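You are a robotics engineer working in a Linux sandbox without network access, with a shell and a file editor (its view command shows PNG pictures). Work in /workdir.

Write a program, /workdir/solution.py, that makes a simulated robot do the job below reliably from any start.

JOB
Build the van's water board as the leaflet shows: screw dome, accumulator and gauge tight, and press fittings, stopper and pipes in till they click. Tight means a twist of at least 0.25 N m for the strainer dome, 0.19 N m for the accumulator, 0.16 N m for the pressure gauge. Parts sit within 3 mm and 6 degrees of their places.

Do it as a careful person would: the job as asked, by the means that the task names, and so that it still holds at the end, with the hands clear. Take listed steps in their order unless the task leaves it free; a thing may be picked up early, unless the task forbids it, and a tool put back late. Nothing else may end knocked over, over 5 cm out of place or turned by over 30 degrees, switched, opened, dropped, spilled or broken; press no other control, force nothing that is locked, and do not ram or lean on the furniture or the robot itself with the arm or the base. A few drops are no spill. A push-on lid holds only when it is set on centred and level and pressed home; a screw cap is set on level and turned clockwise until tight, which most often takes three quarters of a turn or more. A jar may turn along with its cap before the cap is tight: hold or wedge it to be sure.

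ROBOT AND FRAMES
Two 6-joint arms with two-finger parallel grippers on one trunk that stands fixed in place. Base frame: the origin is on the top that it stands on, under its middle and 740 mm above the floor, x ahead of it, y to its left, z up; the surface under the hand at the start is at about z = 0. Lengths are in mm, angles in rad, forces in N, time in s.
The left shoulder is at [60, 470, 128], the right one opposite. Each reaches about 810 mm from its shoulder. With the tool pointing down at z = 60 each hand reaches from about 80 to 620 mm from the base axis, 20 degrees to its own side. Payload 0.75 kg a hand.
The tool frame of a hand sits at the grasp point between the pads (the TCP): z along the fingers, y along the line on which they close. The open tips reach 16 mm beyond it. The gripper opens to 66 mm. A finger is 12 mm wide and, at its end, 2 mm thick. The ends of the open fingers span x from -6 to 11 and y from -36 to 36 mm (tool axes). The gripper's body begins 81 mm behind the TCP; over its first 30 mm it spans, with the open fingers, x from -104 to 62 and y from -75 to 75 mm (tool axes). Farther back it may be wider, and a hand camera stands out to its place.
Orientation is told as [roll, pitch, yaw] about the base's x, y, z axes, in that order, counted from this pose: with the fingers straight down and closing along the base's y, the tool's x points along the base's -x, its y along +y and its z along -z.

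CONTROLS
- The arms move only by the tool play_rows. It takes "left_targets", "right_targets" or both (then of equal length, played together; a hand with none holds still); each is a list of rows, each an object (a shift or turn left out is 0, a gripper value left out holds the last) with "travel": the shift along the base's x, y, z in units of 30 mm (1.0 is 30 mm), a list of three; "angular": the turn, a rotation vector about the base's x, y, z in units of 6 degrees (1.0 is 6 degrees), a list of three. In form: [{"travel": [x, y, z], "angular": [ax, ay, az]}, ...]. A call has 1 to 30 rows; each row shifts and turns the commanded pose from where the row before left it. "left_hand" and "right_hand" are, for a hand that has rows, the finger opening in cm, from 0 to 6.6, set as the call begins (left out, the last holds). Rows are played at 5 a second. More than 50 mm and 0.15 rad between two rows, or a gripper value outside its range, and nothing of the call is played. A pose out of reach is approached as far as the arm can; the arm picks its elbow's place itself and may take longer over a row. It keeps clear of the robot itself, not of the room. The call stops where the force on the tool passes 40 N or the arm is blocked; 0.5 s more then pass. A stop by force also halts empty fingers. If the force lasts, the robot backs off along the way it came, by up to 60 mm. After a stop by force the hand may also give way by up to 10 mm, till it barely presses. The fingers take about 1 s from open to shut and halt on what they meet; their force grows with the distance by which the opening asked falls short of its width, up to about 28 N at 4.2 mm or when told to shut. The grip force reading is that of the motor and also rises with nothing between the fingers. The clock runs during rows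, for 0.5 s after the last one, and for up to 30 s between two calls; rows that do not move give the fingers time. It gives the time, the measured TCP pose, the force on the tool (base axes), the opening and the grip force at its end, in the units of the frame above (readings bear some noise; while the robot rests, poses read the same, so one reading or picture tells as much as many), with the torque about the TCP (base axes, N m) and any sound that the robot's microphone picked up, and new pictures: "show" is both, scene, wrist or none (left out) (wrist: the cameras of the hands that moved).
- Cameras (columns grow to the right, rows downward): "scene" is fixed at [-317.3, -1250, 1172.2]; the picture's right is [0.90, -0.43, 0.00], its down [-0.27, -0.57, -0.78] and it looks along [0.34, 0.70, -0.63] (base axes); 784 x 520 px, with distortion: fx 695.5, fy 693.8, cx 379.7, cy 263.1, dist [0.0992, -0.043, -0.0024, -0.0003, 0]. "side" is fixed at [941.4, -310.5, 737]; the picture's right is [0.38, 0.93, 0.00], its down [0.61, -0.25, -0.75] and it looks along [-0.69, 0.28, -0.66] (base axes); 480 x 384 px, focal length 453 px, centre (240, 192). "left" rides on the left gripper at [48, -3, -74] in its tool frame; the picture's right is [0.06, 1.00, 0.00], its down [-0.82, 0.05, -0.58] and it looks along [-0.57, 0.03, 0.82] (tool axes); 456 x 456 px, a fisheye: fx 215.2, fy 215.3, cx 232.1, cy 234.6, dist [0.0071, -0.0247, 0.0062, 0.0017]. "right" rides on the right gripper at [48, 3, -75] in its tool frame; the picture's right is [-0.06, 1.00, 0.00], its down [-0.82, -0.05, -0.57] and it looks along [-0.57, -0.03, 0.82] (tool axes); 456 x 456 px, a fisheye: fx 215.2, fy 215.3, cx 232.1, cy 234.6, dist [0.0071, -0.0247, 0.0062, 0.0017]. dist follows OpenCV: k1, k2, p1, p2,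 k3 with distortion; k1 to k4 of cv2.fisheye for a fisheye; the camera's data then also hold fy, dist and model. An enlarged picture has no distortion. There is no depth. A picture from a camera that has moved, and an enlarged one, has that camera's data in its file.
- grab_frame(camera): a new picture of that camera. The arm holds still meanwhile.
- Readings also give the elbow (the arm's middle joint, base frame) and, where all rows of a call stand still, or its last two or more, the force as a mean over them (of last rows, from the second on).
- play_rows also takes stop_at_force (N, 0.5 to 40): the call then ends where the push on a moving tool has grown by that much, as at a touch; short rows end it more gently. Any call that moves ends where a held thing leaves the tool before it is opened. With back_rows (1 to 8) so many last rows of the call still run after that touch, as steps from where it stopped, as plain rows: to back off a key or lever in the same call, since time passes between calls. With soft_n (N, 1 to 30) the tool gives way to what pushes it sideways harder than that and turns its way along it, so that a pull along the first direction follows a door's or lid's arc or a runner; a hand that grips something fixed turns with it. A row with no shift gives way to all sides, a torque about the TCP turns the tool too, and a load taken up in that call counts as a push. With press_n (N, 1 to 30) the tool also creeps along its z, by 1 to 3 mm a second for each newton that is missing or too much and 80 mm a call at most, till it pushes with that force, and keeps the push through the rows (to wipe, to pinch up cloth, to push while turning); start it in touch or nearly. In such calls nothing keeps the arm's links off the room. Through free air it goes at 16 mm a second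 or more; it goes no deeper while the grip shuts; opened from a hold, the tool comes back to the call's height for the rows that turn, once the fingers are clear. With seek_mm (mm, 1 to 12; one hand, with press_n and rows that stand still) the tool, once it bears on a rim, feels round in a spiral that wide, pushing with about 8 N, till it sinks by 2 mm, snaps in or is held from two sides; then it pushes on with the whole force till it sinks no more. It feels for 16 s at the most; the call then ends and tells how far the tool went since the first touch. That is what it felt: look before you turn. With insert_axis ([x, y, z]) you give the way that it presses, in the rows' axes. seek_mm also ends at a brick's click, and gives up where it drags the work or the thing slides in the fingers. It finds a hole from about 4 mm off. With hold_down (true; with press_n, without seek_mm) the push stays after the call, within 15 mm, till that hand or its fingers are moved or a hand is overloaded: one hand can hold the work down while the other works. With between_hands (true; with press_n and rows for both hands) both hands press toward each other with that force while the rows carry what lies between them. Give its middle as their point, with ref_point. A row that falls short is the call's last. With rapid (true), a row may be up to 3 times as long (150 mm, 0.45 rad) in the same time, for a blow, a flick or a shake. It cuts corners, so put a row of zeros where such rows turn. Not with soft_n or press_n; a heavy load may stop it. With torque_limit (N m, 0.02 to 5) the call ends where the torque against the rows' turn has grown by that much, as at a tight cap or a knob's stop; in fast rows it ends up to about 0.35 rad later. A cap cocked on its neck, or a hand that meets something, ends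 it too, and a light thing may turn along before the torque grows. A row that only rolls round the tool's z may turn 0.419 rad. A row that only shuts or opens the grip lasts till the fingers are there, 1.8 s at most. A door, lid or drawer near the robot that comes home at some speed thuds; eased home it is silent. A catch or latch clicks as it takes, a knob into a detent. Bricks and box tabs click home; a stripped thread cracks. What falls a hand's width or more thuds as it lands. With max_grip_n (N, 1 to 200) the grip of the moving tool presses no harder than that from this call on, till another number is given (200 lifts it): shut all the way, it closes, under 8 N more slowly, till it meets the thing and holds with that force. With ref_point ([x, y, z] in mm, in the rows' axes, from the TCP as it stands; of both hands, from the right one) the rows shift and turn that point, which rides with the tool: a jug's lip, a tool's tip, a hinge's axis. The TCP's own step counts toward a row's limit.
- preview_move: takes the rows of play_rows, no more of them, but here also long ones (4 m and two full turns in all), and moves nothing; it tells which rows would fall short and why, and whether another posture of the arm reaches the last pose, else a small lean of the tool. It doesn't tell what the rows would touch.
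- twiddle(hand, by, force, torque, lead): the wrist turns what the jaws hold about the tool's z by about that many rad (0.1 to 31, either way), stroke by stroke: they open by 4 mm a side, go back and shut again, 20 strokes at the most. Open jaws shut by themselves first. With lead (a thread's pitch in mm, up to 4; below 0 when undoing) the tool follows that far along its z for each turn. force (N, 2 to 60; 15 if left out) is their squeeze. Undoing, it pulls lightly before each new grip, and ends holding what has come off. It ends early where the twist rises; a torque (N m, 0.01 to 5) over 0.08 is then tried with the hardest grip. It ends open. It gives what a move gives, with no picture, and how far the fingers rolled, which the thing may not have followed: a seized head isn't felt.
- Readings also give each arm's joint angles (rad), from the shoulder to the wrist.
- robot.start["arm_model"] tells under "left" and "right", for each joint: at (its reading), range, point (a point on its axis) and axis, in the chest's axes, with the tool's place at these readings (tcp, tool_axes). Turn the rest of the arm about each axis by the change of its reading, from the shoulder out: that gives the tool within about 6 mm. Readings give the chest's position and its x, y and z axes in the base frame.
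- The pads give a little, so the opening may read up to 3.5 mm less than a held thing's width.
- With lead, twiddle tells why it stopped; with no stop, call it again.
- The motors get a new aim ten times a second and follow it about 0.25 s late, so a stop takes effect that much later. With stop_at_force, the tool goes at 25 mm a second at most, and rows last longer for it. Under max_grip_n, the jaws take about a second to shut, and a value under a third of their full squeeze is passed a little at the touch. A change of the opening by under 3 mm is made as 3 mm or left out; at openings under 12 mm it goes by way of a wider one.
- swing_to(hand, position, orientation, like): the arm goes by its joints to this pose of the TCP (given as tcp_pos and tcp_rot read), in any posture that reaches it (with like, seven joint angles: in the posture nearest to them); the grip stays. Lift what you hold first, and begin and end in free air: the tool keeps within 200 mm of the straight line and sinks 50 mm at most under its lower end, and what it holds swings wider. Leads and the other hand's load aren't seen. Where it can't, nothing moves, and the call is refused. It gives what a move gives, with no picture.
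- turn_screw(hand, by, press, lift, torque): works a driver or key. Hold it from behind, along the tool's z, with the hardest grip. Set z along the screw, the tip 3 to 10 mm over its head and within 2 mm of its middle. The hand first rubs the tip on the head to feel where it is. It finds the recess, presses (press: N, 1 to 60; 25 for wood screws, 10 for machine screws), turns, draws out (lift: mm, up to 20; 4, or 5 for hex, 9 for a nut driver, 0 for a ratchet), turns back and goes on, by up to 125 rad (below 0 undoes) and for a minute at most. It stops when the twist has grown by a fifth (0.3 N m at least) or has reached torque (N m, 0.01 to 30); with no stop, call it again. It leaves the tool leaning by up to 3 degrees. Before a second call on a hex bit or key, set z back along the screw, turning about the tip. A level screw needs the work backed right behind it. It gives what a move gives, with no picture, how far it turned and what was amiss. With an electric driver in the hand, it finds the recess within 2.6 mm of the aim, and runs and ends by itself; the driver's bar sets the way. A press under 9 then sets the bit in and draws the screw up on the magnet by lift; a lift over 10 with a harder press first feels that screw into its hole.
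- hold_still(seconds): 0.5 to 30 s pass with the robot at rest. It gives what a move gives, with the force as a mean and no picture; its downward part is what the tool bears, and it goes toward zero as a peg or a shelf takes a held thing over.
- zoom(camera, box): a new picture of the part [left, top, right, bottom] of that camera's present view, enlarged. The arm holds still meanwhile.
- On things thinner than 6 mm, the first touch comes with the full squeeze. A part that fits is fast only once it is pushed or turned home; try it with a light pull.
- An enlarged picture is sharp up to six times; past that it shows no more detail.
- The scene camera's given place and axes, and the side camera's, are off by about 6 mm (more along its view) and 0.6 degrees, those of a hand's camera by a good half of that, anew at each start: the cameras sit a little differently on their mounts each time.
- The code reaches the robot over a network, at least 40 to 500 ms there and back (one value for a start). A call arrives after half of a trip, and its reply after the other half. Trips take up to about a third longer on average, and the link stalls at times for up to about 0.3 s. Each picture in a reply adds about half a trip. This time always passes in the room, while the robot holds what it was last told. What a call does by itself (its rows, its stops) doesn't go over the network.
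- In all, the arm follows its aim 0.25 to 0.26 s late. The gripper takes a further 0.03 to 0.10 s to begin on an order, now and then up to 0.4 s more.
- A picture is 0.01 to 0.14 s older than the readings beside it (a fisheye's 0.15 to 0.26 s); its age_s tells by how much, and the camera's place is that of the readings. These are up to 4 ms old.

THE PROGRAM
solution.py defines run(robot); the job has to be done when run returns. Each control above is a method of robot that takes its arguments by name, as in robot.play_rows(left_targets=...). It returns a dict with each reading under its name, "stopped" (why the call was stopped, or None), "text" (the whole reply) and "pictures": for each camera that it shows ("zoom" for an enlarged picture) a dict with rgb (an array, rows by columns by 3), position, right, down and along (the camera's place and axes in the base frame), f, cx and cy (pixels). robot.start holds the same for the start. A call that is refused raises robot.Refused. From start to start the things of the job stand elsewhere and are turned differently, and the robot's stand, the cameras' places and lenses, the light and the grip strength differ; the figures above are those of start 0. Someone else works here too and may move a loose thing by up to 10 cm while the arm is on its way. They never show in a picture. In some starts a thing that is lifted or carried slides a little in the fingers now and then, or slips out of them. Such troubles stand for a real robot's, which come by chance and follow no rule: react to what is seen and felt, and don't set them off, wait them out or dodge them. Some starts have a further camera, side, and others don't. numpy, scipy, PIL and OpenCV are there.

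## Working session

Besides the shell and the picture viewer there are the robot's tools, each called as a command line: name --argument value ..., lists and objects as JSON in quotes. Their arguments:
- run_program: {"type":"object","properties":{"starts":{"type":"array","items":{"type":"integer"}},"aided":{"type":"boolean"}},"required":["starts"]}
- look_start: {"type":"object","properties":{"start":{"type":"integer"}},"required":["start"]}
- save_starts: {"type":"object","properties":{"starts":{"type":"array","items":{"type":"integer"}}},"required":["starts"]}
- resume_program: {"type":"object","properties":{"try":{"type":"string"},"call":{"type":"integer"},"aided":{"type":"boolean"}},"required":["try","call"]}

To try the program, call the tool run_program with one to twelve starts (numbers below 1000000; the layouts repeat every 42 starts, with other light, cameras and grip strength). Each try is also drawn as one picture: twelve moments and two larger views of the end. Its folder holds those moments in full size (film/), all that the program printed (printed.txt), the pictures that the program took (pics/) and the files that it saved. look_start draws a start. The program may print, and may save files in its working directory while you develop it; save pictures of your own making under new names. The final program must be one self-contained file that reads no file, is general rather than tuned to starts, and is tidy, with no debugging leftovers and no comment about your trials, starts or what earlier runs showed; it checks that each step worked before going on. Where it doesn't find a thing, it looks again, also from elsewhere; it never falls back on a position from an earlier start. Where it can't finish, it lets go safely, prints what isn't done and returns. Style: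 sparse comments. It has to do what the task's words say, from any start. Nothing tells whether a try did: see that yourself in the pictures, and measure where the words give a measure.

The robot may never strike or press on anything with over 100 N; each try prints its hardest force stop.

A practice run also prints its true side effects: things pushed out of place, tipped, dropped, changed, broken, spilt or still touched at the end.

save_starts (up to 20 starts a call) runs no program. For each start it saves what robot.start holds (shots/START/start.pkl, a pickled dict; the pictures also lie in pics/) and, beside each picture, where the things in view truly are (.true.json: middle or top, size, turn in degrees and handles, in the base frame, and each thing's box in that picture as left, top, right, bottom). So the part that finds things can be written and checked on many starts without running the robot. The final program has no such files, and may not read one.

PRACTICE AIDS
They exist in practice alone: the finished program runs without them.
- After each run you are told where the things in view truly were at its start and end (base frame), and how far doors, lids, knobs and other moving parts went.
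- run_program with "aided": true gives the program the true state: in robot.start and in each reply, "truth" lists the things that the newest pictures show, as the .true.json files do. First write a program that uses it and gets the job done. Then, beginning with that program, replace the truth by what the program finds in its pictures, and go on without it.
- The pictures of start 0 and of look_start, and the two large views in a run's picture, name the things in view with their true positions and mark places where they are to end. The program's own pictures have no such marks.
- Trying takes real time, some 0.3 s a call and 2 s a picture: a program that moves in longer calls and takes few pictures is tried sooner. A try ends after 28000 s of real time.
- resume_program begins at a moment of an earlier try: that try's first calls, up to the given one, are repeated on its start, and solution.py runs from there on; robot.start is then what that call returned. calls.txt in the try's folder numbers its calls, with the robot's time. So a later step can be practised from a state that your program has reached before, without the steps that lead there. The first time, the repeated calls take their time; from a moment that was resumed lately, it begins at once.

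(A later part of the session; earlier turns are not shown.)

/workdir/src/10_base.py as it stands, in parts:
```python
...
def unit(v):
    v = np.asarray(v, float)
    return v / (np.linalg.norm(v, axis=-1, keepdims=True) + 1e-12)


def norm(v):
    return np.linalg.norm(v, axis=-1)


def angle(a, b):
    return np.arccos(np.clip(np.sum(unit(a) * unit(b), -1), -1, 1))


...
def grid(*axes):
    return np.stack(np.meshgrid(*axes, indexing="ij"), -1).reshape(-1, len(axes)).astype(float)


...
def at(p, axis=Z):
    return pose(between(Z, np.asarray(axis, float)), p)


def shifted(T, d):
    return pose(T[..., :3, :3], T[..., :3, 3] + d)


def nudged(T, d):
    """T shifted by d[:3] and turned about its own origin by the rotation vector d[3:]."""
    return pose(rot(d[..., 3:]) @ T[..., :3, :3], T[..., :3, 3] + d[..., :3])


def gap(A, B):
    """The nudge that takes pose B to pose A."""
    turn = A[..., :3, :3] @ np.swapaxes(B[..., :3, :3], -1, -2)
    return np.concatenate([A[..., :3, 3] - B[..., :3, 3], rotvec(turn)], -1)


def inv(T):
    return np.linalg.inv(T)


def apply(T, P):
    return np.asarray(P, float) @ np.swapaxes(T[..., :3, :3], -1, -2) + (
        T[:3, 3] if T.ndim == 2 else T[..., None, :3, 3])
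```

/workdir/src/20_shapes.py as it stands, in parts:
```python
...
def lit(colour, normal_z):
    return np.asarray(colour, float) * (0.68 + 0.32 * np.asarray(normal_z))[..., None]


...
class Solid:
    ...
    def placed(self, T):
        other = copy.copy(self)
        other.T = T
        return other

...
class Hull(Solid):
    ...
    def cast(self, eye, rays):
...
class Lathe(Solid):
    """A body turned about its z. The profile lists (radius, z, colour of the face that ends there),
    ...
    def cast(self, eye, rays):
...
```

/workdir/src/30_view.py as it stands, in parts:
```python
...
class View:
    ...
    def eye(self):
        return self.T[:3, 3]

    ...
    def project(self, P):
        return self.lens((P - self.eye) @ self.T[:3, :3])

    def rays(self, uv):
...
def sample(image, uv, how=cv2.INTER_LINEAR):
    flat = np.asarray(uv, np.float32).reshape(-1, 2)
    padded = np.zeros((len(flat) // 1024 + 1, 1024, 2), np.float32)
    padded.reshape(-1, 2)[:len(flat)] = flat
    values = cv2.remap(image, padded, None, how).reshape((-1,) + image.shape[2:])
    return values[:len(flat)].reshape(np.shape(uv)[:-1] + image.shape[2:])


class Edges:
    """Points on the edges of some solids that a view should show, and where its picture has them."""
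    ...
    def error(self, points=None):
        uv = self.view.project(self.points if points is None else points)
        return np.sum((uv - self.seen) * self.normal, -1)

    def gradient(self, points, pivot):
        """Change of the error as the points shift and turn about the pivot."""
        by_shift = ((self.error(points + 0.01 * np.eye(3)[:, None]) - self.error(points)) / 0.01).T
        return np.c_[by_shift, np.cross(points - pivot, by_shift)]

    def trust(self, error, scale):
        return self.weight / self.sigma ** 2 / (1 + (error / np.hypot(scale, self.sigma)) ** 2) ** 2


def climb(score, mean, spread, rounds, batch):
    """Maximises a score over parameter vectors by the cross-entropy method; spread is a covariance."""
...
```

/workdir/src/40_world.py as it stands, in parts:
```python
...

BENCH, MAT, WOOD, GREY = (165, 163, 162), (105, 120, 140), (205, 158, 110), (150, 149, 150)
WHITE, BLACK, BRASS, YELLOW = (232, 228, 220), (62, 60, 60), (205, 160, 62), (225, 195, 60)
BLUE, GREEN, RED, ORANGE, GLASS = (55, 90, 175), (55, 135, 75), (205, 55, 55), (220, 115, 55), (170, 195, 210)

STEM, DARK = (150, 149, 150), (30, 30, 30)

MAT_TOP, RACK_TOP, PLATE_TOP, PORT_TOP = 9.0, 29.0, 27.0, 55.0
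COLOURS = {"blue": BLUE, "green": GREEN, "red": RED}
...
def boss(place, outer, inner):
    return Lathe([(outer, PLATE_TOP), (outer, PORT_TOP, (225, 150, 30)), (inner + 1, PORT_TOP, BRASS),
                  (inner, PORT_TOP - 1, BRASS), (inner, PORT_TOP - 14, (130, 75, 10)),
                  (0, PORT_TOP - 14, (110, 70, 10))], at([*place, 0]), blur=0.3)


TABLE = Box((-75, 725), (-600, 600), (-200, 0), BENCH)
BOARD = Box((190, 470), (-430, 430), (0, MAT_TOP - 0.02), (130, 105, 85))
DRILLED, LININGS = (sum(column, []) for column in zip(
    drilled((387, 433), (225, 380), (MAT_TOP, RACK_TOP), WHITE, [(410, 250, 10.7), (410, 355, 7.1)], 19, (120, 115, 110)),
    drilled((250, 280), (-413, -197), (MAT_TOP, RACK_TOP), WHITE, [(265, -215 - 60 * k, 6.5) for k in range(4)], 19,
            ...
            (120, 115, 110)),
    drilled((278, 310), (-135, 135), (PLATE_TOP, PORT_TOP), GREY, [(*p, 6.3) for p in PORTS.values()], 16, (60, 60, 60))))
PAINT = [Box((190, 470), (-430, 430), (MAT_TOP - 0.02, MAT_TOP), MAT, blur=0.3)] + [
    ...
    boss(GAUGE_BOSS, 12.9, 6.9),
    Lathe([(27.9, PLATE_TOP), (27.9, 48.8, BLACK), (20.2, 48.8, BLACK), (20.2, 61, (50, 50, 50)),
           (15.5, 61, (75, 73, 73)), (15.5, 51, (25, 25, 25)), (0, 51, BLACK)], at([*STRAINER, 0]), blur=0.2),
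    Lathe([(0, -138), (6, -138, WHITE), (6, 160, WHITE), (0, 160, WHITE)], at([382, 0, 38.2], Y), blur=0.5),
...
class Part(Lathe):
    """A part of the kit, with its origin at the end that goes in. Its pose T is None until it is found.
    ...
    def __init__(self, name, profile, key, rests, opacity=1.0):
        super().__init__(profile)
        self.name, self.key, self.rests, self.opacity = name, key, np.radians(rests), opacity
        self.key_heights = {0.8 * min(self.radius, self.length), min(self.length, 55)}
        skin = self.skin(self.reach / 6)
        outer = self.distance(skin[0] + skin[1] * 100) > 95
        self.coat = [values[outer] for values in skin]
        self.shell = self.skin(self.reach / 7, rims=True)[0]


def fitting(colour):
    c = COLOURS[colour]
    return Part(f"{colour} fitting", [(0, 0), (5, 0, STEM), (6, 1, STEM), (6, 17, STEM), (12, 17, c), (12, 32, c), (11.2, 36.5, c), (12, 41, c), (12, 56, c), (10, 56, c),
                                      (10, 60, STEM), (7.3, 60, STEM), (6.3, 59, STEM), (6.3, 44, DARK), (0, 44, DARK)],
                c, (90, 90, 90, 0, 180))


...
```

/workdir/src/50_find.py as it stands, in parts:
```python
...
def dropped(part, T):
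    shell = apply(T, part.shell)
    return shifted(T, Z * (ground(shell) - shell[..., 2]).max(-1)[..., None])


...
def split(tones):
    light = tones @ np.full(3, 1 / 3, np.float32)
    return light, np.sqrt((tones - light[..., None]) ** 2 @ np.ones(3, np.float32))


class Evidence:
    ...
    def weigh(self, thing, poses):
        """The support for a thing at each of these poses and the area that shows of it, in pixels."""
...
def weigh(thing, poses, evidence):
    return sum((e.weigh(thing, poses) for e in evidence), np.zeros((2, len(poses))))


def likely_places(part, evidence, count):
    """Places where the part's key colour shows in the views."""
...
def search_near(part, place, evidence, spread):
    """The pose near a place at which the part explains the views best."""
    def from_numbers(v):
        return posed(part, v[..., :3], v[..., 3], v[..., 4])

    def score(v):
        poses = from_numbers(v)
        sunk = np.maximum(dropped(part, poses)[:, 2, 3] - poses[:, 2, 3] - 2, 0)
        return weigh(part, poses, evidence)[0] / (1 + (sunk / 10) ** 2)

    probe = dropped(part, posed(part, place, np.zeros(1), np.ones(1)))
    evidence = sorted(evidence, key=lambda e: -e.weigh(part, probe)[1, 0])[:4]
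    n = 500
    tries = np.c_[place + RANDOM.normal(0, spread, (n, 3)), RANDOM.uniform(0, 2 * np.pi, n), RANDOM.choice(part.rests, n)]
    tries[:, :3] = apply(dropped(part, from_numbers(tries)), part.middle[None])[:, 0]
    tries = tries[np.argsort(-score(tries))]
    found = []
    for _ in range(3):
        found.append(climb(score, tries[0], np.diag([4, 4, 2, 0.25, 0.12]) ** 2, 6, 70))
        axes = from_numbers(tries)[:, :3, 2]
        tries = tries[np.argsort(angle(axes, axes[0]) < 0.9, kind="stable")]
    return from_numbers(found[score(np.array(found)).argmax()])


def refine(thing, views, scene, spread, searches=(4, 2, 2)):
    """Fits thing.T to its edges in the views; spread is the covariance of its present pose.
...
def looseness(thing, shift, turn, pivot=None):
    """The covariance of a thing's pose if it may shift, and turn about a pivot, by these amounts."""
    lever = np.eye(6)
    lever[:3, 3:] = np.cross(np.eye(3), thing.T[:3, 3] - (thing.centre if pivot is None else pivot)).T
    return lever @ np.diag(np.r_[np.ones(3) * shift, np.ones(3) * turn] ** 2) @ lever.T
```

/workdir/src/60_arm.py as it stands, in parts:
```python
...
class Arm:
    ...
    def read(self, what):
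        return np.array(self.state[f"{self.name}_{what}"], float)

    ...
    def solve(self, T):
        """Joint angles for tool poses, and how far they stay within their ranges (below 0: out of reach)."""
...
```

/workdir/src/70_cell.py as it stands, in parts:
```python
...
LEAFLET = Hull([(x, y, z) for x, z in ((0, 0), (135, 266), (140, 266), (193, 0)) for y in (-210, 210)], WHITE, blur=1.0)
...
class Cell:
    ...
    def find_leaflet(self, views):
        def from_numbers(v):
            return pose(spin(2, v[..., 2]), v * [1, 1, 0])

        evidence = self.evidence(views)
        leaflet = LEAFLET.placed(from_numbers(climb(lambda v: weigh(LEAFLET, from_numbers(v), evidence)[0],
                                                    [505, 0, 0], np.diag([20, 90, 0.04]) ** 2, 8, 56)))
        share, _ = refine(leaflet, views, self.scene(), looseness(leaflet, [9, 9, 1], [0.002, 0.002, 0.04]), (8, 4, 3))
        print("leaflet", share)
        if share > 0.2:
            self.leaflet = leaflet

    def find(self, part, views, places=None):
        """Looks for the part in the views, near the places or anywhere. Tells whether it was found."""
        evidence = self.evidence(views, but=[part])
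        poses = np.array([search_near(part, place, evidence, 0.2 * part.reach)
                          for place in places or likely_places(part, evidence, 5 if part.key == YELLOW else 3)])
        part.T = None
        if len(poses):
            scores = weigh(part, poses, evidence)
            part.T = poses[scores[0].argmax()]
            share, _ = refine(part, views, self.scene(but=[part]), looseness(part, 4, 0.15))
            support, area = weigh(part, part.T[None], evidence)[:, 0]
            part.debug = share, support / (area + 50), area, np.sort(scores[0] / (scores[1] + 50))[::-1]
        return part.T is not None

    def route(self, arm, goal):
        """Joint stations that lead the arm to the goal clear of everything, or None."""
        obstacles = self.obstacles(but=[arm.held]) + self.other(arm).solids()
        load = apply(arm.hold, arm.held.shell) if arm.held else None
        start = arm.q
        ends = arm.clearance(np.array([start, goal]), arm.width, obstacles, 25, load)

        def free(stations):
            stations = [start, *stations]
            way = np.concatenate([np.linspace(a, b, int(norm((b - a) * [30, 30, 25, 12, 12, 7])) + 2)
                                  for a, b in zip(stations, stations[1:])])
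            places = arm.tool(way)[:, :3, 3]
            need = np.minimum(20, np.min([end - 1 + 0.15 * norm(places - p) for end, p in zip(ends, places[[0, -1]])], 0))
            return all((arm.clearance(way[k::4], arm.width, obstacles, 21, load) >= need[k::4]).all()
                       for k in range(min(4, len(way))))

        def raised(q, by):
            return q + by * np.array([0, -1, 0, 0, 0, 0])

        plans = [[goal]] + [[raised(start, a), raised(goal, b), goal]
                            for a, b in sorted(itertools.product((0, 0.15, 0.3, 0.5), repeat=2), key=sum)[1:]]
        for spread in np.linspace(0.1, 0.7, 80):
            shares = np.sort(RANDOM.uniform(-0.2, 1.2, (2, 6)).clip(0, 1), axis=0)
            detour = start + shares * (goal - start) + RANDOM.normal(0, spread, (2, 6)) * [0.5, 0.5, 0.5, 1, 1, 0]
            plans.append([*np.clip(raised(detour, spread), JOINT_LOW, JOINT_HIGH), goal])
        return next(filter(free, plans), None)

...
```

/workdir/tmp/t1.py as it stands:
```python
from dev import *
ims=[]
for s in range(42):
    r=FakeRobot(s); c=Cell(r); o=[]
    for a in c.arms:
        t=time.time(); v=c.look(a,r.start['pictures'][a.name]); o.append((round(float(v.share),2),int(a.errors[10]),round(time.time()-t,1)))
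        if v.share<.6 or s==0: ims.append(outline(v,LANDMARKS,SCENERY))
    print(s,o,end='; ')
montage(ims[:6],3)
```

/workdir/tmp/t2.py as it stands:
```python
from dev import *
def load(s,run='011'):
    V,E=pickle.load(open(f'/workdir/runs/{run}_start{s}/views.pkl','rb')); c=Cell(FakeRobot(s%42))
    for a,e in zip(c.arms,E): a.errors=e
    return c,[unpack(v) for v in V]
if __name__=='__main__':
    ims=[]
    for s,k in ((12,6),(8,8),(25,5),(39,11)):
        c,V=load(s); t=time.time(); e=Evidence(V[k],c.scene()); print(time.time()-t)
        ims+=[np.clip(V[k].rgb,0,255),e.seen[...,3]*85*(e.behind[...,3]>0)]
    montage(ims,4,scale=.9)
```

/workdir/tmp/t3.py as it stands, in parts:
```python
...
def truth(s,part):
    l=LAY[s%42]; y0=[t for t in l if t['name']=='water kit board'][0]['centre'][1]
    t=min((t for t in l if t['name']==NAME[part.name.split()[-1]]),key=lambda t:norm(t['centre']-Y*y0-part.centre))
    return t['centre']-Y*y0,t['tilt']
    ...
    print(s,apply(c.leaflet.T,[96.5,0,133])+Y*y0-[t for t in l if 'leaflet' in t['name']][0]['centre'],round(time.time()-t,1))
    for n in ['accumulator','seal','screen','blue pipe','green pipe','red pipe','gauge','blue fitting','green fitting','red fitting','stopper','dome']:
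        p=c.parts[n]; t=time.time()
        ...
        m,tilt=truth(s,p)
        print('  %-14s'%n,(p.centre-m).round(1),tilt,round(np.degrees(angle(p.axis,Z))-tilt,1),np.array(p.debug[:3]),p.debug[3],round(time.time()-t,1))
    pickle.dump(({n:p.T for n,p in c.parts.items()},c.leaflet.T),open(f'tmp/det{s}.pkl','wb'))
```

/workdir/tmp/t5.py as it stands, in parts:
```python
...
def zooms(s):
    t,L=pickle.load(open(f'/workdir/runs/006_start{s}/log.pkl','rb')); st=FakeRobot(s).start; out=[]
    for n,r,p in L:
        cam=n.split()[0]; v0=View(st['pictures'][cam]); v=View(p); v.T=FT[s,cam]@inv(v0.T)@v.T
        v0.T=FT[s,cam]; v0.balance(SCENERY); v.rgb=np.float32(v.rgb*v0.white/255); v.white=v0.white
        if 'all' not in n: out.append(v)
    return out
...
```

View /workdir/tmp/a.png

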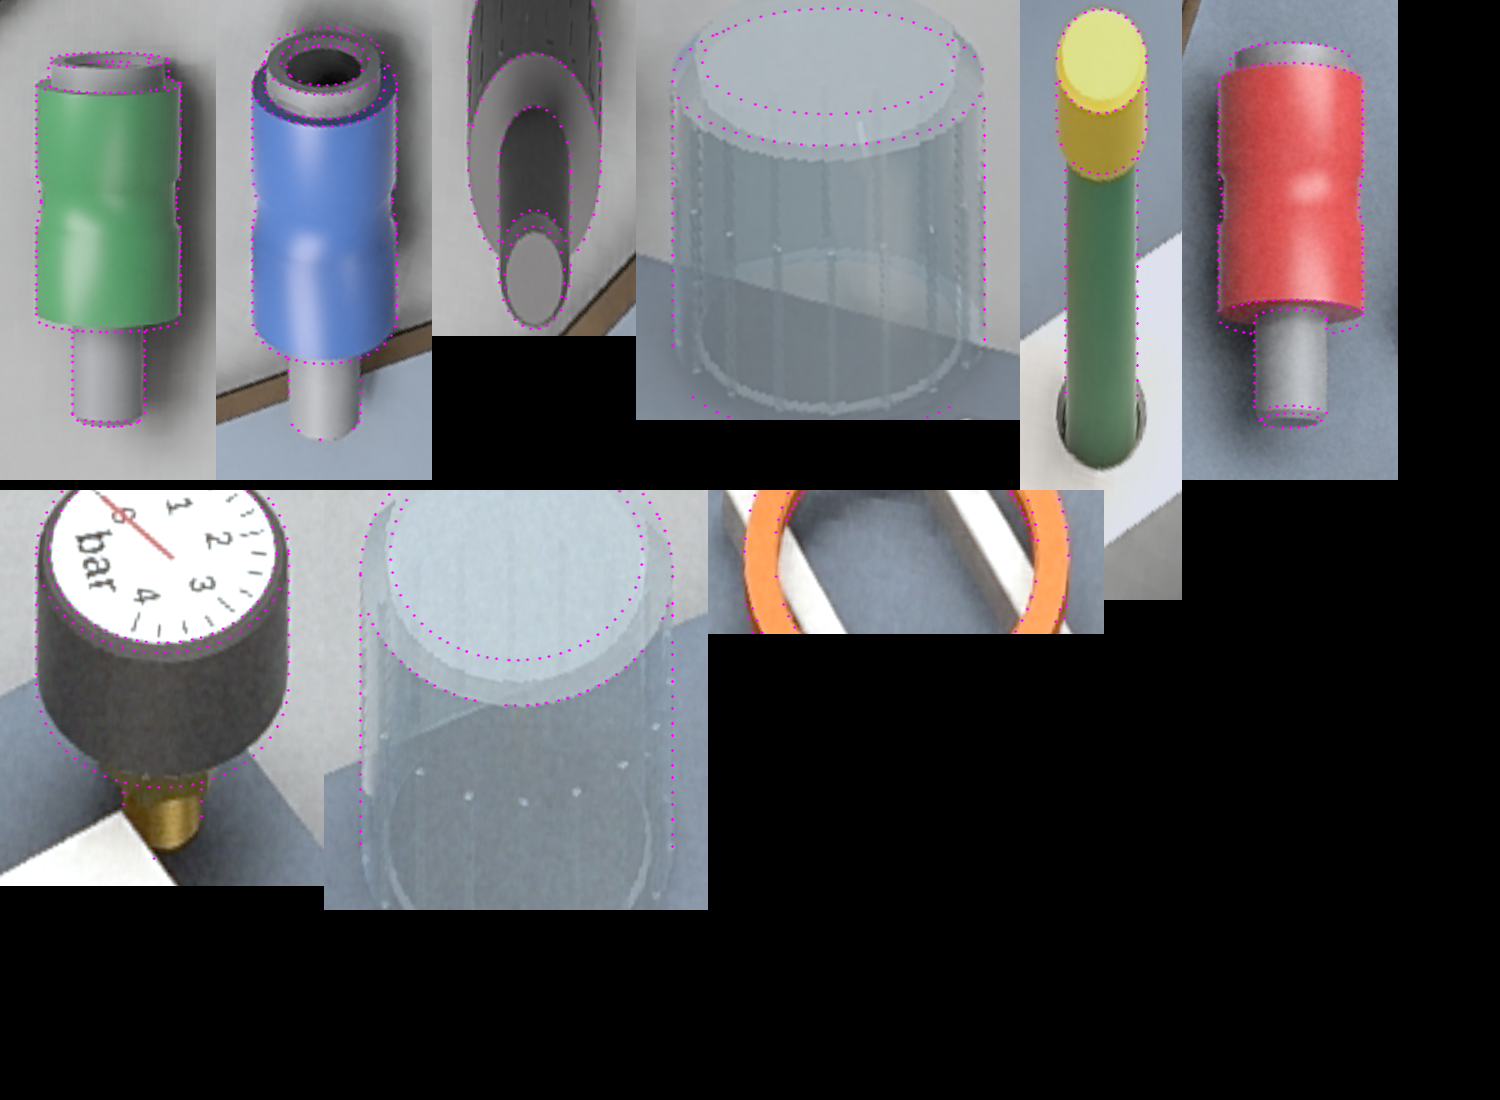

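```bash
cd /workdir && cat > tmp/pba.py <<'E'
from t5 import *
PR={
'fitting':(dict(c=1,rs=6,zb=18,R=12,w0=33,wr=11.1,w1=41,zt=56,rc=9.5,ri=6.3),lambda g:[(0,0),(g.rs-g.c,0),(g.rs,g.c),(g.rs,g.zb),(g.R,g.zb),(g.R,g.w0),(g.wr,(g.w0+g.w1)/2),(g.R,g.w1),(g.R,g.zt),(g.rc,g.zt),(g.rc,60),(g.ri+1,60),(g.ri,59),(g.ri,44),(0,44)],lambda c:[STEM]*3+[c]*6+[STEM]*3+[DARK]*2),
'pipe':(dict(r=6,z=69,R=7.5,c=1),lambda g:[(0,0),(g.r-1,0),(g.r,1),(g.r,g.z),(g.R,g.z),(g.R,80-g.c),(g.R-g.c,80),(0,80)],lambda c:[c]*3+[YELLOW]*4),
'seal':(dict(r=22,R=27),lambda g:[(g.r,0),(g.R,0),(g.R,4),(g.r,4),(g.r,0)],lambda c:[ORANGE]*4),
'screen':(dict(R=15,c=1,h=6,r=14.3),lambda g:[(0,0),(g.R-g.c,0),(g.R,g.c),(g.R,g.h),(g.r,g.h),(g.r,44-g.h),(g.R,44-g.h),(g.R,44-g.c),(g.R-g.c,44),(0,44)],lambda c:[YELLOW]*4+[GREY]+[YELLOW]*4),
'dome':(dict(R=25.5,z=46,r=22,t=49),lambda g:[(0,0),(g.R,0),(g.R,g.z),(g.r,g.t),(0,g.t)],lambda c:[GLASS]*4),
'accumulator':(dict(rs=10,zs=12,rh=13.5,zh=19,r1=19,r2=25.5,R=28,b0=52,b1=84,r3=25.5,r4=17,z5=120.5,rv=4.5,z1=29,z2=99),lambda g:[(0,0),(g.rs-1,0),(g.rs,1),(g.rs,g.zs),(g.rh,g.zs),(g.rh,g.zh),(g.r1,g.zh),(g.r2,23),(g.R,g.z1),(g.R,g.b0),(g.R,g.b1),(g.R,g.z2),(g.r3,110),(g.r4,117),(g.rv,g.z5),(g.rv,129),(0,129)],lambda c:[BRASS]*5+[WHITE]*4+[BLUE]+[WHITE]*4+[BLACK]*2),
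'gauge':(dict(rs=6.5,zs=12,rh=9,zh=24,c=1.5,R=21,f=19),lambda g:[(0,0),(g.rs-1,0),(g.rs,1),(g.rs,g.zs),(g.rh,g.zs),(g.rh,g.zh),(g.R-g.c,g.zh),(g.R,g.zh+g.c),(g.R,46-g.c),(g.f,46),(0,46)],lambda c:[BRASS]*5+[BLACK]*4+[WHITE]),
'stopper':(dict(c=1,rs=6,z=18,R=11,t=1),lambda g:[(0,0),(g.rs-g.c,0),(g.rs,g.c),(g.rs,g.z),(g.R,g.z),(g.R,36-g.t),(g.R-g.t,36),(0,36)],lambda c:[BLACK]*7)}
def make(kind,par,name):
    pts=PR[kind][1](type('g',(),par)); cols=PR[kind][2](COLOURS.get(name.split()[0]))
    p=Lathe([pts[0]]+[(*a,c) for a,c in zip(pts[1:],cols)]); p.opacity=.5 if kind=='dome' else 1.; p.name=name; return p
S=[0,11,12,16,17,19,25,32,33,38,39]
def instances():
    out=[]
    for s in S:
        c,V=load(s); det,lf=pickle.load(open(f'tmp/det{s}.pkl','rb')); c.leaflet=LEAFLET.placed(lf)
        for n,T in det.items(): c.parts[n].T=T
        ZV=zooms(s) if s in(38,39) else []
        for n,p in c.parts.items():
            if p.T is None: continue
            m,tilt=truth(s,p)
            if norm(m-p.centre)>3.5 or abs(np.degrees(angle(p.axis,Z))-tilt)>6: continue
            vs=[v for v in V if sample(v.usable,v.project(m))>.9 and norm(v.eye-m)<380]+[v for v in ZV if norm(v.project(m)-np.array(v.usable.shape[::-1])/2)<70]
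            out.append([n,p.T,m,tilt,vs,c.scene([p])])
    return out
I=instances()
for kind in sys.argv[1:]:
    par=dict(PR[kind][0]); keys=list(par); J=[i for i in I if i[0].endswith(kind)]
    for it in range(4):
        H=np.eye(len(keys))/.7**2; b=np.array([par[k]-PR[kind][0][k] for k in keys])/.7**2; shares=[]; cols={}
        base=np.array(PR[kind][1](type('g',(),par)),float); D=np.array([np.array(PR[kind][1](type('g',(),{**par,k:par[k]+1})))-base for k in keys])
        for inst in J:
            n,T,m,tilt,vs,scene=inst; p=make(kind,par,n); p.T=T; A=np.zeros((6+len(keys),)*2); r=np.zeros(len(A))
            tgt=at(m-Z*p.middle[2]) if tilt==0 and kind!='pipe' else shifted(T,m-p.centre)
            if tilt==0 and kind!='pipe' and it==0: p.T=T=tgt
            pri=inv(looseness(p,.35,.004 if tilt==0 else .1)); A[:6,:6]=pri; r[:6]=pri@gap(T,tgt)
            for v in vs:
                e=Edges(v,[p],scene+[p],2 if v.fisheye else 5,spacing=2,contrast=22*p.opacity)
                if len(e.points)<10: continue
                L=apply(inv(T),e.points); rz=np.c_[norm(L[:,:2]),L[:,2]]; d=np.diff(base,axis=0)
                t=np.clip(((rz[:,None]-base[:-1])*d).sum(-1)/(d*d).sum(-1),0,1); k=norm(rz[:,None]-base[:-1]-t[...,None]*d).argmin(1); t=t[np.arange(len(k)),k][:,None]
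                mv=D[:,k]*(1-t)+D[:,k+1]*t; G=e.gradient(e.points,T[:3,3]); gl=G[:,:3]@T[:3,:3]
                Jp=(mv[...,0]*(gl[:,:2]*unit(L[:,:2])).sum(1)+mv[...,1]*gl[:,2]).T
                er=e.error(); w=e.trust(er,.7 if v.fisheye else 2)*.1; Jf=np.c_[G,Jp]; N=e.normal
                K=inv((N.T*w)@N+np.eye(2)/(.3 if v.fisheye else 3)**2); B=(Jf.T*w)@N
                A+=(Jf.T*w)@Jf-B@K@B.T; r+=(Jf.T*w)@er-B@K@((N.T*w)@er); shares.append(((abs(er)<1.1)&(e.weight>0)).mean())
                if it==3 and v.fisheye:
                    uv=v.project(p.centre)+grid(np.arange(-60,60),np.arange(-60,60)); rays=v.rays(uv); dd,cc,o=cast(scene+[p],v.eye,rays); _,bg,_=cast(scene,v.eye,rays)
                    _,nn,paint=p.cast(apply(inv(T),v.eye),rays@T[:3,:3]); nz=nn@T[2,:3]; code=np.float32((paint@[1,.37,.11])*(o==len(scene))*(sample(v.usable,uv)>.9)).reshape(120,120)
                    ok=((cv2.erode(code,np.ones((3,3)))==cv2.dilate(code,np.ones((3,3))))&(code>0)).ravel(); seen=sample(v.rgb,uv); ok&=(seen<v.white-6).all(1)
                    for pc,a,z,g in zip(paint[ok],seen[ok],nz[ok],bg[ok]): cols.setdefault(tuple(pc.astype(int).tolist()),[]).append([*(g+(a-g)/p.opacity),z])
            Ki=inv(A[:6,:6]); H+=A[6:,6:]-A[6:,:6]@Ki@A[:6,6:]; b+=r[6:]-A[6:,:6]@Ki@r[:6]; inst[1]=nudged(T,-Ki@r[:6])
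        st=-np.linalg.solve(H,b); par={k:par[k]+x for k,x in zip(keys,st)}
    print(kind,len(J),round(np.mean(shares),2),{k:round(float(x),2) for k,x in par.items()})
    for pc,a in cols.items():
        a=np.array(a); print('   ',pc,[(lo,np.median(a[m,:3],0).astype(int).tolist()) for lo in(-.6,-.2,.2,.6,.9) for m in [(a[:,3]>lo)&(a[:,3]<=lo+(.4 if lo<.6 else .3))] if m.sum()>10])
E
python - <<'E'
p='/workdir/src/50_find.py'; s=open(p).read()
s=s.replace('''    found = []
    for _ in range(3):
        found.append(climb(score, tries[0], np.diag([4, 4, 2, 0.25, 0.12]) ** 2, 6, 70))
        axes = from_numbers(tries)[:, :3, 2]
        tries = tries[np.argsort(angle(axes, axes[0]) < 0.9, kind="stable")]
    return from_numbers(found[score(np.array(found)).argmax()])
''','''    found = []
    for _ in range(4):
        found.append(from_numbers(climb(score, tries[0], np.diag([4, 4, 2, 0.25, 0.1]) ** 2, 6, 70)))
        if np.divide(*weigh(part, found[0][None], evidence)[:, 0] + [0, 1]) < 0.1:
            return []
        axes = from_numbers(tries)[:, :3, 2]
        tries = tries[np.argsort(angle(axes, axes[0]) < 1.0, kind="stable")]
    return found
''').replace("The pose near a place at which","A few poses near a place at which")
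s=s.replace('''        sunk = np.maximum(dropped(part, poses)[:, 2, 3] - poses[:, 2, 3] - 2, 0)
        return weigh(part, poses, evidence)[0] / (1 + (sunk / 10) ** 2)''','''        sunk = dropped(part, poses)[:, 2, 3] - poses[:, 2, 3]
        support = weigh(part, poses, evidence)[0]
        return support - np.abs(support) * (sunk / 15) ** 2''')
open(p,'w').write(s)
p='/workdir/src/70_cell.py'; s=open(p).read()
a=s.index("        poses = np.array([search_near"); b=s.index("    def route(")
s=s[:a]+'''        poses = np.array([T for place in places or likely_places(part, evidence, 5 if part.key == YELLOW else 3)
                          for T in search_near(part, place, evidence, 0.2 * part.reach)]).reshape(-1, 4, 4)
        rough = weigh(part, poses, evidence)[0]
        merits = []
        for k in np.argsort(-rough)[:6]:
            if rough[k] > 0.5 * rough.max():
                part.T = poses[k]
                best = sorted(evidence, key=lambda e: -e.weigh(part, part.T[None])[1, 0])[:5]
                share, _ = refine(part, [e.view for e in best], self.scene(but=[part]), looseness(part, 4, 0.15))
                support, area = weigh(part, part.T[None], best)[:, 0]
                merits.append((support / np.sqrt(area + 1) * share ** 2, share, support / (area + 50), part.T))
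        merits.sort(key=lambda merit: -merit[0])
        part.T = merits[0][3] if merits else None
        part.debug = [np.r_[m[:3], np.degrees(angle(m[3][:3, 2], part.axis))] for m in merits]
        return part.T is not None

'''+s[b:]
s=s.replace('        print("leaflet", share)\n','')
open(p,'w').write(s)
p='/workdir/src/40_world.py'; s=open(p).read()
s=s.replace("(6, 17, STEM), (12, 17, c), (12, 32, c), (11.2, 36.5, c)","(6, 18, STEM), (12, 18, c), (12, 33, c), (11.1, 37, c)").replace("(10, 56, c)","(9.5, 56, c)").replace("(10, 60, STEM)","(9.5, 60, STEM)")
open(p,'w').write(s)
p='/workdir/tmp/t3.py'; s=open(p).read()
s=s.replace("        print('  %-14s'%n,(p.centre-m).round(1),tilt,round(np.degrees(angle(p.axis,Z))-tilt,1),np.array(p.debug[:3]),p.debug[3],round(time.time()-t,1))",
"        dt=np.degrees(angle(p.axis,Z))-tilt\n        if norm(p.centre-m)>2.5 or abs(dt)>5 or p.debug[0][1]<.6: print('  %-14s'%n,(p.centre-m).round(1),tilt,round(dt,1),*p.debug[:3],round(time.time()-t,1))")
open(p,'w').write(s)
E
python tmp/t3.py 0 8 11 12 16 17 > tmp/o1 & python tmp/t3.py 19 25 32 33 38 39; wait; cat tmp/o1
python tmp/pba.py fitting pipe seal screen dome accumulator gauge stopper
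```

```text
19 [ 1.45 -0.09  3.15] 2.3
  accumulator    [ 0.8  0.7 -0. ] 92 1.0 [32.93  0.58  1.25  0.  ] [31.57  0.57  1.24  0.1 ] [ 28.28   0.53   1.3  176.66] 2.2
  dome           [-0.2  0.3 -4.3] 0 179.6 [42.62  0.92  0.6   0.  ] [ 42.36   0.93   0.59 179.98] [ 6.88  0.4   0.51 85.12] 2.1
25 [ 0.92 -0.25  4.06] 2.0
  red pipe       [-63.8  22.6 -29.5] 0 84.9 [3.53 0.32 0.72 0.  ] [  1.81   0.24   0.67 178.62] [  1.3    0.19   0.77 157.38] 2.2
32 [ 1.31 -0.14  3.99] 2.2
  accumulator    [ 1.1 -1.3 -0.5] 92 -2.3 [24.28  0.58  1.08  0.  ] [23.68  0.58  1.07  0.96] [21.42  0.54  1.1   2.6 ] 2.1
  dome           [-0.9  0.7 -1.1] 0 2.3 [7.49 0.51 0.33 0.  ] [  5.68   0.43   0.35 179.29] [ 2.92  0.37  0.25 90.23] 2.4
33 [1.38 0.05 4.13] 2.3
  accumulator    [-1.4  0.6 -0.4] 91 0.5 [59.89  0.58  1.57  0.  ] [ 58.2    0.55   1.69 176.07] [ 57.47   0.55   1.69 176.13] 2.2
  dome           [-0.   0.1 -4.1] 0 179.8 [19.82  0.84  0.36  0.  ] [ 18.77   0.84   0.34 179.97] [ 4.71  0.48  0.26 87.56] 2.7
38 [0.39 0.54 4.5 ] 2.3
  accumulator    [-6.4 -0.9 -2.3] 103 -29.2 [56.3   0.59  1.65  0.  ] [53.73  0.58  1.65  0.03] [ 32.75   0.47   1.56 175.27] 2.3
39 [ 0.92 -0.81  4.26] 2.2
  red pipe       [-14.  -43.7 -26. ] 0 90.0 [4.02 0.41 0.5  0.  ] [  3.96   0.4    0.52 179.82] [3.5  0.37 0.52 6.88] 2.3
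  dome           [-0.6 -2.5 -2.3] 0 4.7 [15.97  0.73  0.34  0.  ] [11.89  0.6   0.38  6.42] [ 11.8    0.59   0.39 173.53] 2.8
0 [ 1.63 -0.92  4.04] 2.4
  dome           [ 0.2  0.1 -3.7] 0 179.2 [23.26  0.92  0.34  0.  ] [23.14  0.92  0.34  0.04] [ 21.93   0.92   0.33 179.96] 2.5
8 [ 1.   -0.32  4.13] 2.2
  seal           [ 0.6 -0.6  0.3] 94 -0.2 [16.19  0.57  1.57  0.  ] [ 1.01  0.22  0.58 47.36] 1.9
  dome           [-1.5 -0.9 -2. ] 0 3.5 [13.99  0.65  0.4   0.  ] [ 12.14   0.58   0.43 173.08] [9.89 0.56 0.39 7.31] 2.5
11 [ 0.77 -0.46  3.85] 2.1
  accumulator    [-1.9 -1.2  0.7] 92 -1.6 [31.59  0.59  1.44  0.  ] [28.18  0.56  1.43  0.5 ] [ 12.95   0.4    1.25 172.29] 1.8
  dome           [-0.3 -0.3 -4. ] 0 179.3 [16.78  0.71  0.39  0.  ] [16.57  0.7   0.39  0.21] [ 14.51   0.73   0.32 175.6 ] 2.9
12 [ 0.94 -0.34  4.28] 2.5
  accumulator    [-0.8  1.8 -0.6] 91 -0.6 [20.99  0.49  1.15  0.  ] [ 11.86   0.37   1.19 175.94] [ 11.79   0.37   1.17 175.92] 2.2
  red pipe       [-38.1 -37.9 -29.7] 0 73.9 [1.57 0.2  0.81 0.  ] [1.55 0.2  0.81 0.87] [ 1.49  0.2   0.74 18.02] 2.3
  dome           [-5.4  1.1  3.3] 15 -13.2 [4.92 0.39 0.38 0.  ] [  4.71   0.39   0.37 176.47] [ 4.08  0.38  0.34 85.45] 2.4
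16 [ 0.85 -0.57  4.39] 2.3
  accumulator    [-0.1  1.6  0.2] 92 -1.1 [36.77  0.58  1.31  0.  ] [35.89  0.56  1.35  0.27] [ 25.83   0.47   1.43 177.01] 2.1
  stopper        [ 1.5  4.9 -3.3] 180 -171.8 [17.02  0.59  1.35  0.  ] [10.46  0.5   1.07 53.12] [ 7.55  0.48  0.85 90.77] 2.5
  dome           [ 0.  -0.4  0.1] 18 -1.6 [9.82 0.59 0.37 0.  ] [  9.11   0.58   0.36 173.15] [ 5.37  0.48  0.31 87.37] 2.4
17 [ 1.15 -0.92  3.59] 2.4
  accumulator    [ 1.4  1.8 -0.5] 90 0.5 [23.21  0.48  1.33  0.  ] [ 18.1    0.42   1.36 177.6 ] [ 15.55   0.4    1.3  176.5 ] 2.5
  red pipe       [-154.2   94.4  -29. ] 0 93.2 [8.01 0.45 0.8  0.  ] [6.44 0.43 0.7  8.9 ] [  6.37   0.41   0.73 177.69] 2.1
  dome           [ 0.2 -2.3 -6.3] 0 174.6 [13.34  0.64  0.4   0.  ] [ 11.68   0.65   0.34 178.08] [ 3.46  0.39  0.28 98.68] 2.4
fitting 33 0.86 {'c': 1.23, 'rs': 5.88, 'zb': 18.01, 'R': 11.84, 'w0': 31.35, 'wr': 10.76, 'w1': 42.01, 'zt': 56.09, 'rc': 9.35, 'ri': 6.27}
    (55, 90, 175) [(-0.2, [31, 46, 83]), (0.2, [40, 64, 121]), (0.6, [56, 87, 159]), (0.9, [74, 104, 182])]
    (150, 149, 150) [(-0.2, [65, 68, 71]), (0.2, [85, 87, 90]), (0.6, [114, 115, 119]), (0.9, [134, 135, 139])]
    (30, 30, 30) [(0.6, [28, 29, 32]), (0.9, [28, 30, 32])]
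    (55, 135, 75) [(-0.2, [32, 67, 43]), (0.2, [43, 93, 56]), (0.6, [59, 123, 76]), (0.9, [76, 143, 93])]
    (205, 55, 55) [(-0.2, [95, 29, 31]), (0.2, [138, 38, 39]), (0.6, [181, 53, 53]), (0.9, [203, 68, 68])]
pipe 29 0.89 {'r': 5.73, 'z': 67.94, 'R': 7.4, 'c': 0.92}
    (225, 195, 60) [(-0.2, [152, 126, 37]), (0.6, [210, 182, 65]), (0.9, [239, 211, 81])]
    (55, 90, 175) [(-0.2, [49, 68, 94])]
    (55, 135, 75) [(-0.2, [51, 79, 59])]
    (205, 55, 55) [(-0.2, [114, 53, 55])]
seal 11 0.92 {'r': 21.78, 'R': 26.97}
    (220, 115, 55) [(-0.2, [181, 100, 58]), (0.9, [218, 123, 71])]
screen 11 0.89 {'R': 14.98, 'c': 0.99, 'h': 5.94, 'r': 14.27}
    (225, 195, 60) [(-0.2, [130, 107, 33]), (0.2, [166, 139, 46]), (0.6, [200, 176, 72]), (0.9, [236, 211, 99])]
    (150, 149, 150) [(-0.2, [77, 78, 82]), (0.2, [119, 119, 119]), (0.6, [160, 159, 160]), (0.9, [179, 178, 179])]
dome 4 0.68 {'R': 25.94, 'z': 45.19, 'r': 21.89, 't': 48.8}
    (170, 195, 210) [(-0.2, [73, 84, 89]), (0.2, [108, 124, 130]), (0.6, [146, 158, 163]), (0.9, [182, 208, 219])]
accumulator 10 0.69 {'rs': 9.49, 'zs': 12.64, 'rh': 14.23, 'zh': 20.69, 'r1': 19.73, 'r2': 24.06, 'R': 27.94, 'b0': 53.26, 'b1': 82.73, 'r3': 24.98, 'r4': 16.09, 'z5': 119.69, 'rv': 4.02, 'z1': 29.44, 'z2': 99.23}
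    (205, 160, 62) [(-0.2, [86, 66, 33]), (0.2, [84, 64, 28]), (0.6, [100, 74, 31]), (0.9, [133, 100, 41])]
    (232, 228, 220) [(-0.6, [107, 105, 103]), (-0.2, [144, 140, 136]), (0.2, [192, 187, 182]), (0.6, [219, 215, 210]), (0.9, [241, 234, 231])]
    (55, 90, 175) [(-0.6, [48, 57, 83]), (-0.2, [49, 66, 108]), (0.2, [64, 85, 142]), (0.6, [75, 102, 171]), (0.9, [95, 123, 191])]
    (62, 60, 60) [(-0.2, [37, 36, 35]), (0.2, [41, 40, 40]), (0.6, [55, 54, 54]), (0.9, [72, 71, 71])]
gauge 11 0.78 {'rs': 6.03, 'zs': 11.92, 'rh': 9.82, 'zh': 24.29, 'c': 1.43, 'R': 20.85, 'f': 18.78}
    (62, 60, 60) [(-0.6, [39, 36, 29]), (-0.2, [38, 37, 38]), (0.2, [42, 40, 39]), (0.6, [58, 56, 56]), (0.9, [74, 72, 73])]
    (232, 228, 220) [(0.2, [202, 199, 192]), (0.9, [231, 228, 227])]
    (205, 160, 62) [(-0.2, [104, 77, 29]), (0.2, [84, 64, 26]), (0.6, [114, 86, 35]), (0.9, [175, 137, 65])]
stopper 10 0.87 {'c': 1.2, 'rs': 5.81, 'z': 18.01, 'R': 11.03, 't': 1.15}
    (62, 60, 60) [(-0.2, [29, 28, 29]), (0.2, [37, 37, 38]), (0.6, [54, 53, 54]), (0.9, [68, 67, 68])]
```

```bash
cd /workdir && python - <<'E'
p='/workdir/src/20_shapes.py'; s=open(p).read()
s=s.replace("(0.68 + 0.32 * np.asarray(normal_z))[..., None]","np.maximum(0.55 + 0.45 * np.asarray(normal_z), 0.42)[..., None]")
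open(p,'w').write(s)
p='/workdir/src/40_world.py'; s=open(p).read()
a=s.index("BENCH, MAT"); b=s.index("MAT_TOP, RACK_TOP, PLATE_TOP, PORT_TOP =")
s=s[:a]+'''BENCH, MAT, WOOD, GREY = (165, 163, 162), (105, 120, 140), (205, 158, 110), (150, 149, 150)
WHITE, BLACK, DARK, STEM, MESH = (236, 231, 225), (66, 65, 65), (33, 33, 34), (129, 130, 134), (165, 165, 167)
BLUE, GREEN, RED, ORANGE, YELLOW = (66, 97, 173), (68, 135, 86), (200, 61, 61), (220, 123, 70), (238, 208, 80)
BRASS, DULL_BRASS, LABEL, GLASS, GLASS_WALL = (205, 160, 62), (135, 101, 43), (88, 116, 187), (182, 208, 219), (135, 154, 163)

'''+s[b:]
s=s.replace("(225, 150, 30)","(250, 175, 40)").replace("(130, 75, 10)","(160, 95, 15)").replace("(50, 50, 50)","BLACK").replace("(25, 25, 25)","DARK").replace("(60, 60, 60)","BLACK").replace("(120, 115, 110)","STEM").replace("(130, 105, 85)","(160, 125, 95)")
a=s.index("def fitting("); 
s=s[:a]+'''def painted(*runs):
    """A profile from runs of a colour followed by the points that bear it."""
    return [(r, z, colour) for colour, *points in runs for r, z in points]


def fitting(name):
    return Part(f"{name} fitting", painted(
        (STEM, (0, 0), (4.8, 0), (6, 1.2), (6, 18)),
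        (COLOURS[name], (11.9, 18), (11.9, 31.5), (10.8, 36.8), (11.9, 42), (11.9, 56), (9.4, 56)),
        (STEM, (9.4, 60), (7.3, 60), (6.3, 59)), (DARK, (6.3, 42), (0, 42))), COLOURS[name], (90, 90, 90, 0, 180))


def pipe(name):
    return Part(f"{name} pipe", painted(
        (COLOURS[name], (0, 0), (4.8, 0), (5.9, 1.2), (5.9, 68)),
        (YELLOW, (7.5, 68), (7.5, 79), (6.5, 80), (0, 80))), YELLOW, (0, 0, 90))


def kit():
    """The parts, the plainest to see first."""
    return [
        Part("accumulator", painted(
            (DULL_BRASS, (0, 0), (8.6, 0), (9.7, 1), (9.7, 12.4), (14.2, 12.4), (14.2, 20.5)),
            (WHITE, (19.7, 20.5), (24.1, 23), (28, 29.4), (28, 53.2)), (LABEL, (28, 82.8)),
            (WHITE, (28, 99.2), (25, 110), (16.1, 117), (4, 119.7)), (BLACK, (4, 129), (0, 129))), LABEL, (0, 92, 92, 103)),
        Part("seal", painted((ORANGE, (21.8, 0), (27, 0), (27, 4), (21.8, 4), (21.8, 0))), ORANGE, (0, 0, 45, 85)),
        Part("screen", painted(
            (YELLOW, (0, 0), (14, 0), (15, 1), (15, 6), (14.3, 6)), (MESH, (14.3, 38)),
            (YELLOW, (15, 38), (15, 43), (14, 44), (0, 44))), YELLOW, (0, 90)),
        *map(fitting, COLOURS), *map(pipe, COLOURS),
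        Part("gauge", painted(
            (DULL_BRASS, (0, 0), (5.2, 0), (6.2, 1), (6.2, 12), (9.8, 12), (9.8, 24.2)),
            (BLACK, (19.5, 24.2), (21, 25.7), (21, 44.5), (18.8, 46)), (WHITE, (0, 46))), BLACK, (0, 58, 90, 180)),
        Part("stopper", painted((BLACK, (0, 0), (4.7, 0), (5.9, 1.2), (5.9, 18), (11, 18), (11, 34.8), (9.8, 36), (0, 36))),
             BLACK, (90, 90, 180, 0)),
        Part("dome", painted(
            (GLASS, (0, 47), (22, 47)), (GLASS_WALL, (22, 0), (26, 0), (26, 45.5)), ((160, 175, 182), (22, 49.3)),
            (GLASS, (0, 49.3))), GLASS, (0, 0, 17, 17, 90, 180), opacity=0.5)]


'''
open(p,'w').write(s)
p='/workdir/tmp/t3.py'; s=open(p).read()
a=s.index("    for n in ['acc"); b=s.index("\n",a)
s=s[:a]+"    for n in c.parts:"+s[b:]
open(p,'w').write(s)
p='/workdir/src/40_world.py'; s=open(p).read()
s=s.replace("{0.8 * min(self.radius, self.length), min(self.length, 55)}","{0.8 * min(self.radius, self.length), min(self.length, 60), min(self.length, 79)}")
open(p,'w').write(s)
E
python tmp/t3.py 0 8 11 12 16 17 > tmp/o1 & python tmp/t3.py 19 25 32 33 38 39; wait; cat tmp/o1; python tmp/t1.py | grep -o '(0\.[0-9]*' | tr -d '(' | awk '{s+=$1}END{print s/NR}'
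```

```text
19 [ 3.47  0.61 -0.81] 2.3
25 [ 1.15  1.07 -0.82] 2.1
  dome           [-0.6  1.1 -2.6] 18 -3.2 [17.58  0.7   0.4   0.  ] [ 3.79  0.41  0.25 91.21] [ 3.04  0.38  0.25 83.73] 2.3
32 [1.88 4.71 0.07] 2.4
  dome           [ 1.4 -1.9 -0.9] 0 5.1 [19.7   0.69  0.46  0.  ] 1.9
33 [ 2.25 -0.33 -1.23] 2.0
38 [ 3.78  0.52 -1.68] 2.6
39 [ 3.04 -1.1  -1.28] 2.4
0 [ 1.24 -0.82 -1.14] 2.4
8 [ 3.84  1.89 -0.37] 2.1
  accumulator    [-0.3 -1.3 -0.6] 92 -1.3 [30.25  0.57  1.37  0.  ] [27.8   0.56  1.34  0.04] [26.91  0.55  1.33  0.08] 2.2
  seal           [-2.9  0.6 -3.6] 94 -36.8 [2.44 0.33 0.65 0.  ] [  1.29   0.24   0.62 103.25] [  1.13   0.27   0.4  118.14] 2.0
  dome           [-1.2 -2.3 -1.8] 0 5.0 [22.74  0.76  0.49  0.  ] [7.92 0.5  0.4  3.26] [ 3.    0.39  0.26 87.  ] 2.6
11 [ 2.34 -0.21 -0.92] 2.3
12 [ 1.48 -0.09 -1.18] 2.0
  accumulator    [-1.1  0.9 -0.9] 91 -1.4 [34.09  0.59  1.32  0.  ] [33.64  0.58  1.32  0.17] [32.11  0.57  1.33  0.34] 2.0
  dome           [-2.9  0.6 -0.8] 15 -6.2 [12.69  0.62  0.4   0.  ] [ 2.77  0.35  0.28 91.43] [ 2.18  0.31  0.3  95.31] 2.7
16 [ 3.08 -0.46 -1.05] 2.6
  stopper        [ 1.5  4.1 -5.6] 180 -173.0 [20.82  0.66  1.39  0.  ] [15.73  0.62  1.09 46.42] [13.63  0.57  1.1  52.2 ] 2.4
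  dome           [-1.7 -2.  -1.5] 18 3.6 [13.29  0.66  0.39  0.  ] [ 2.34  0.36  0.23 95.19] [ 2.22  0.35  0.26 84.32] 2.3
17 [ 3.43 -1.03 -0.89] 2.3
  accumulator    [ 1.2  0.7 -0.3] 90 -0.2 [32.45  0.57  1.33  0.  ] [30.19  0.55  1.33  0.11] [ 19.35   0.44   1.32 179.59] 2.4
0.866548
```

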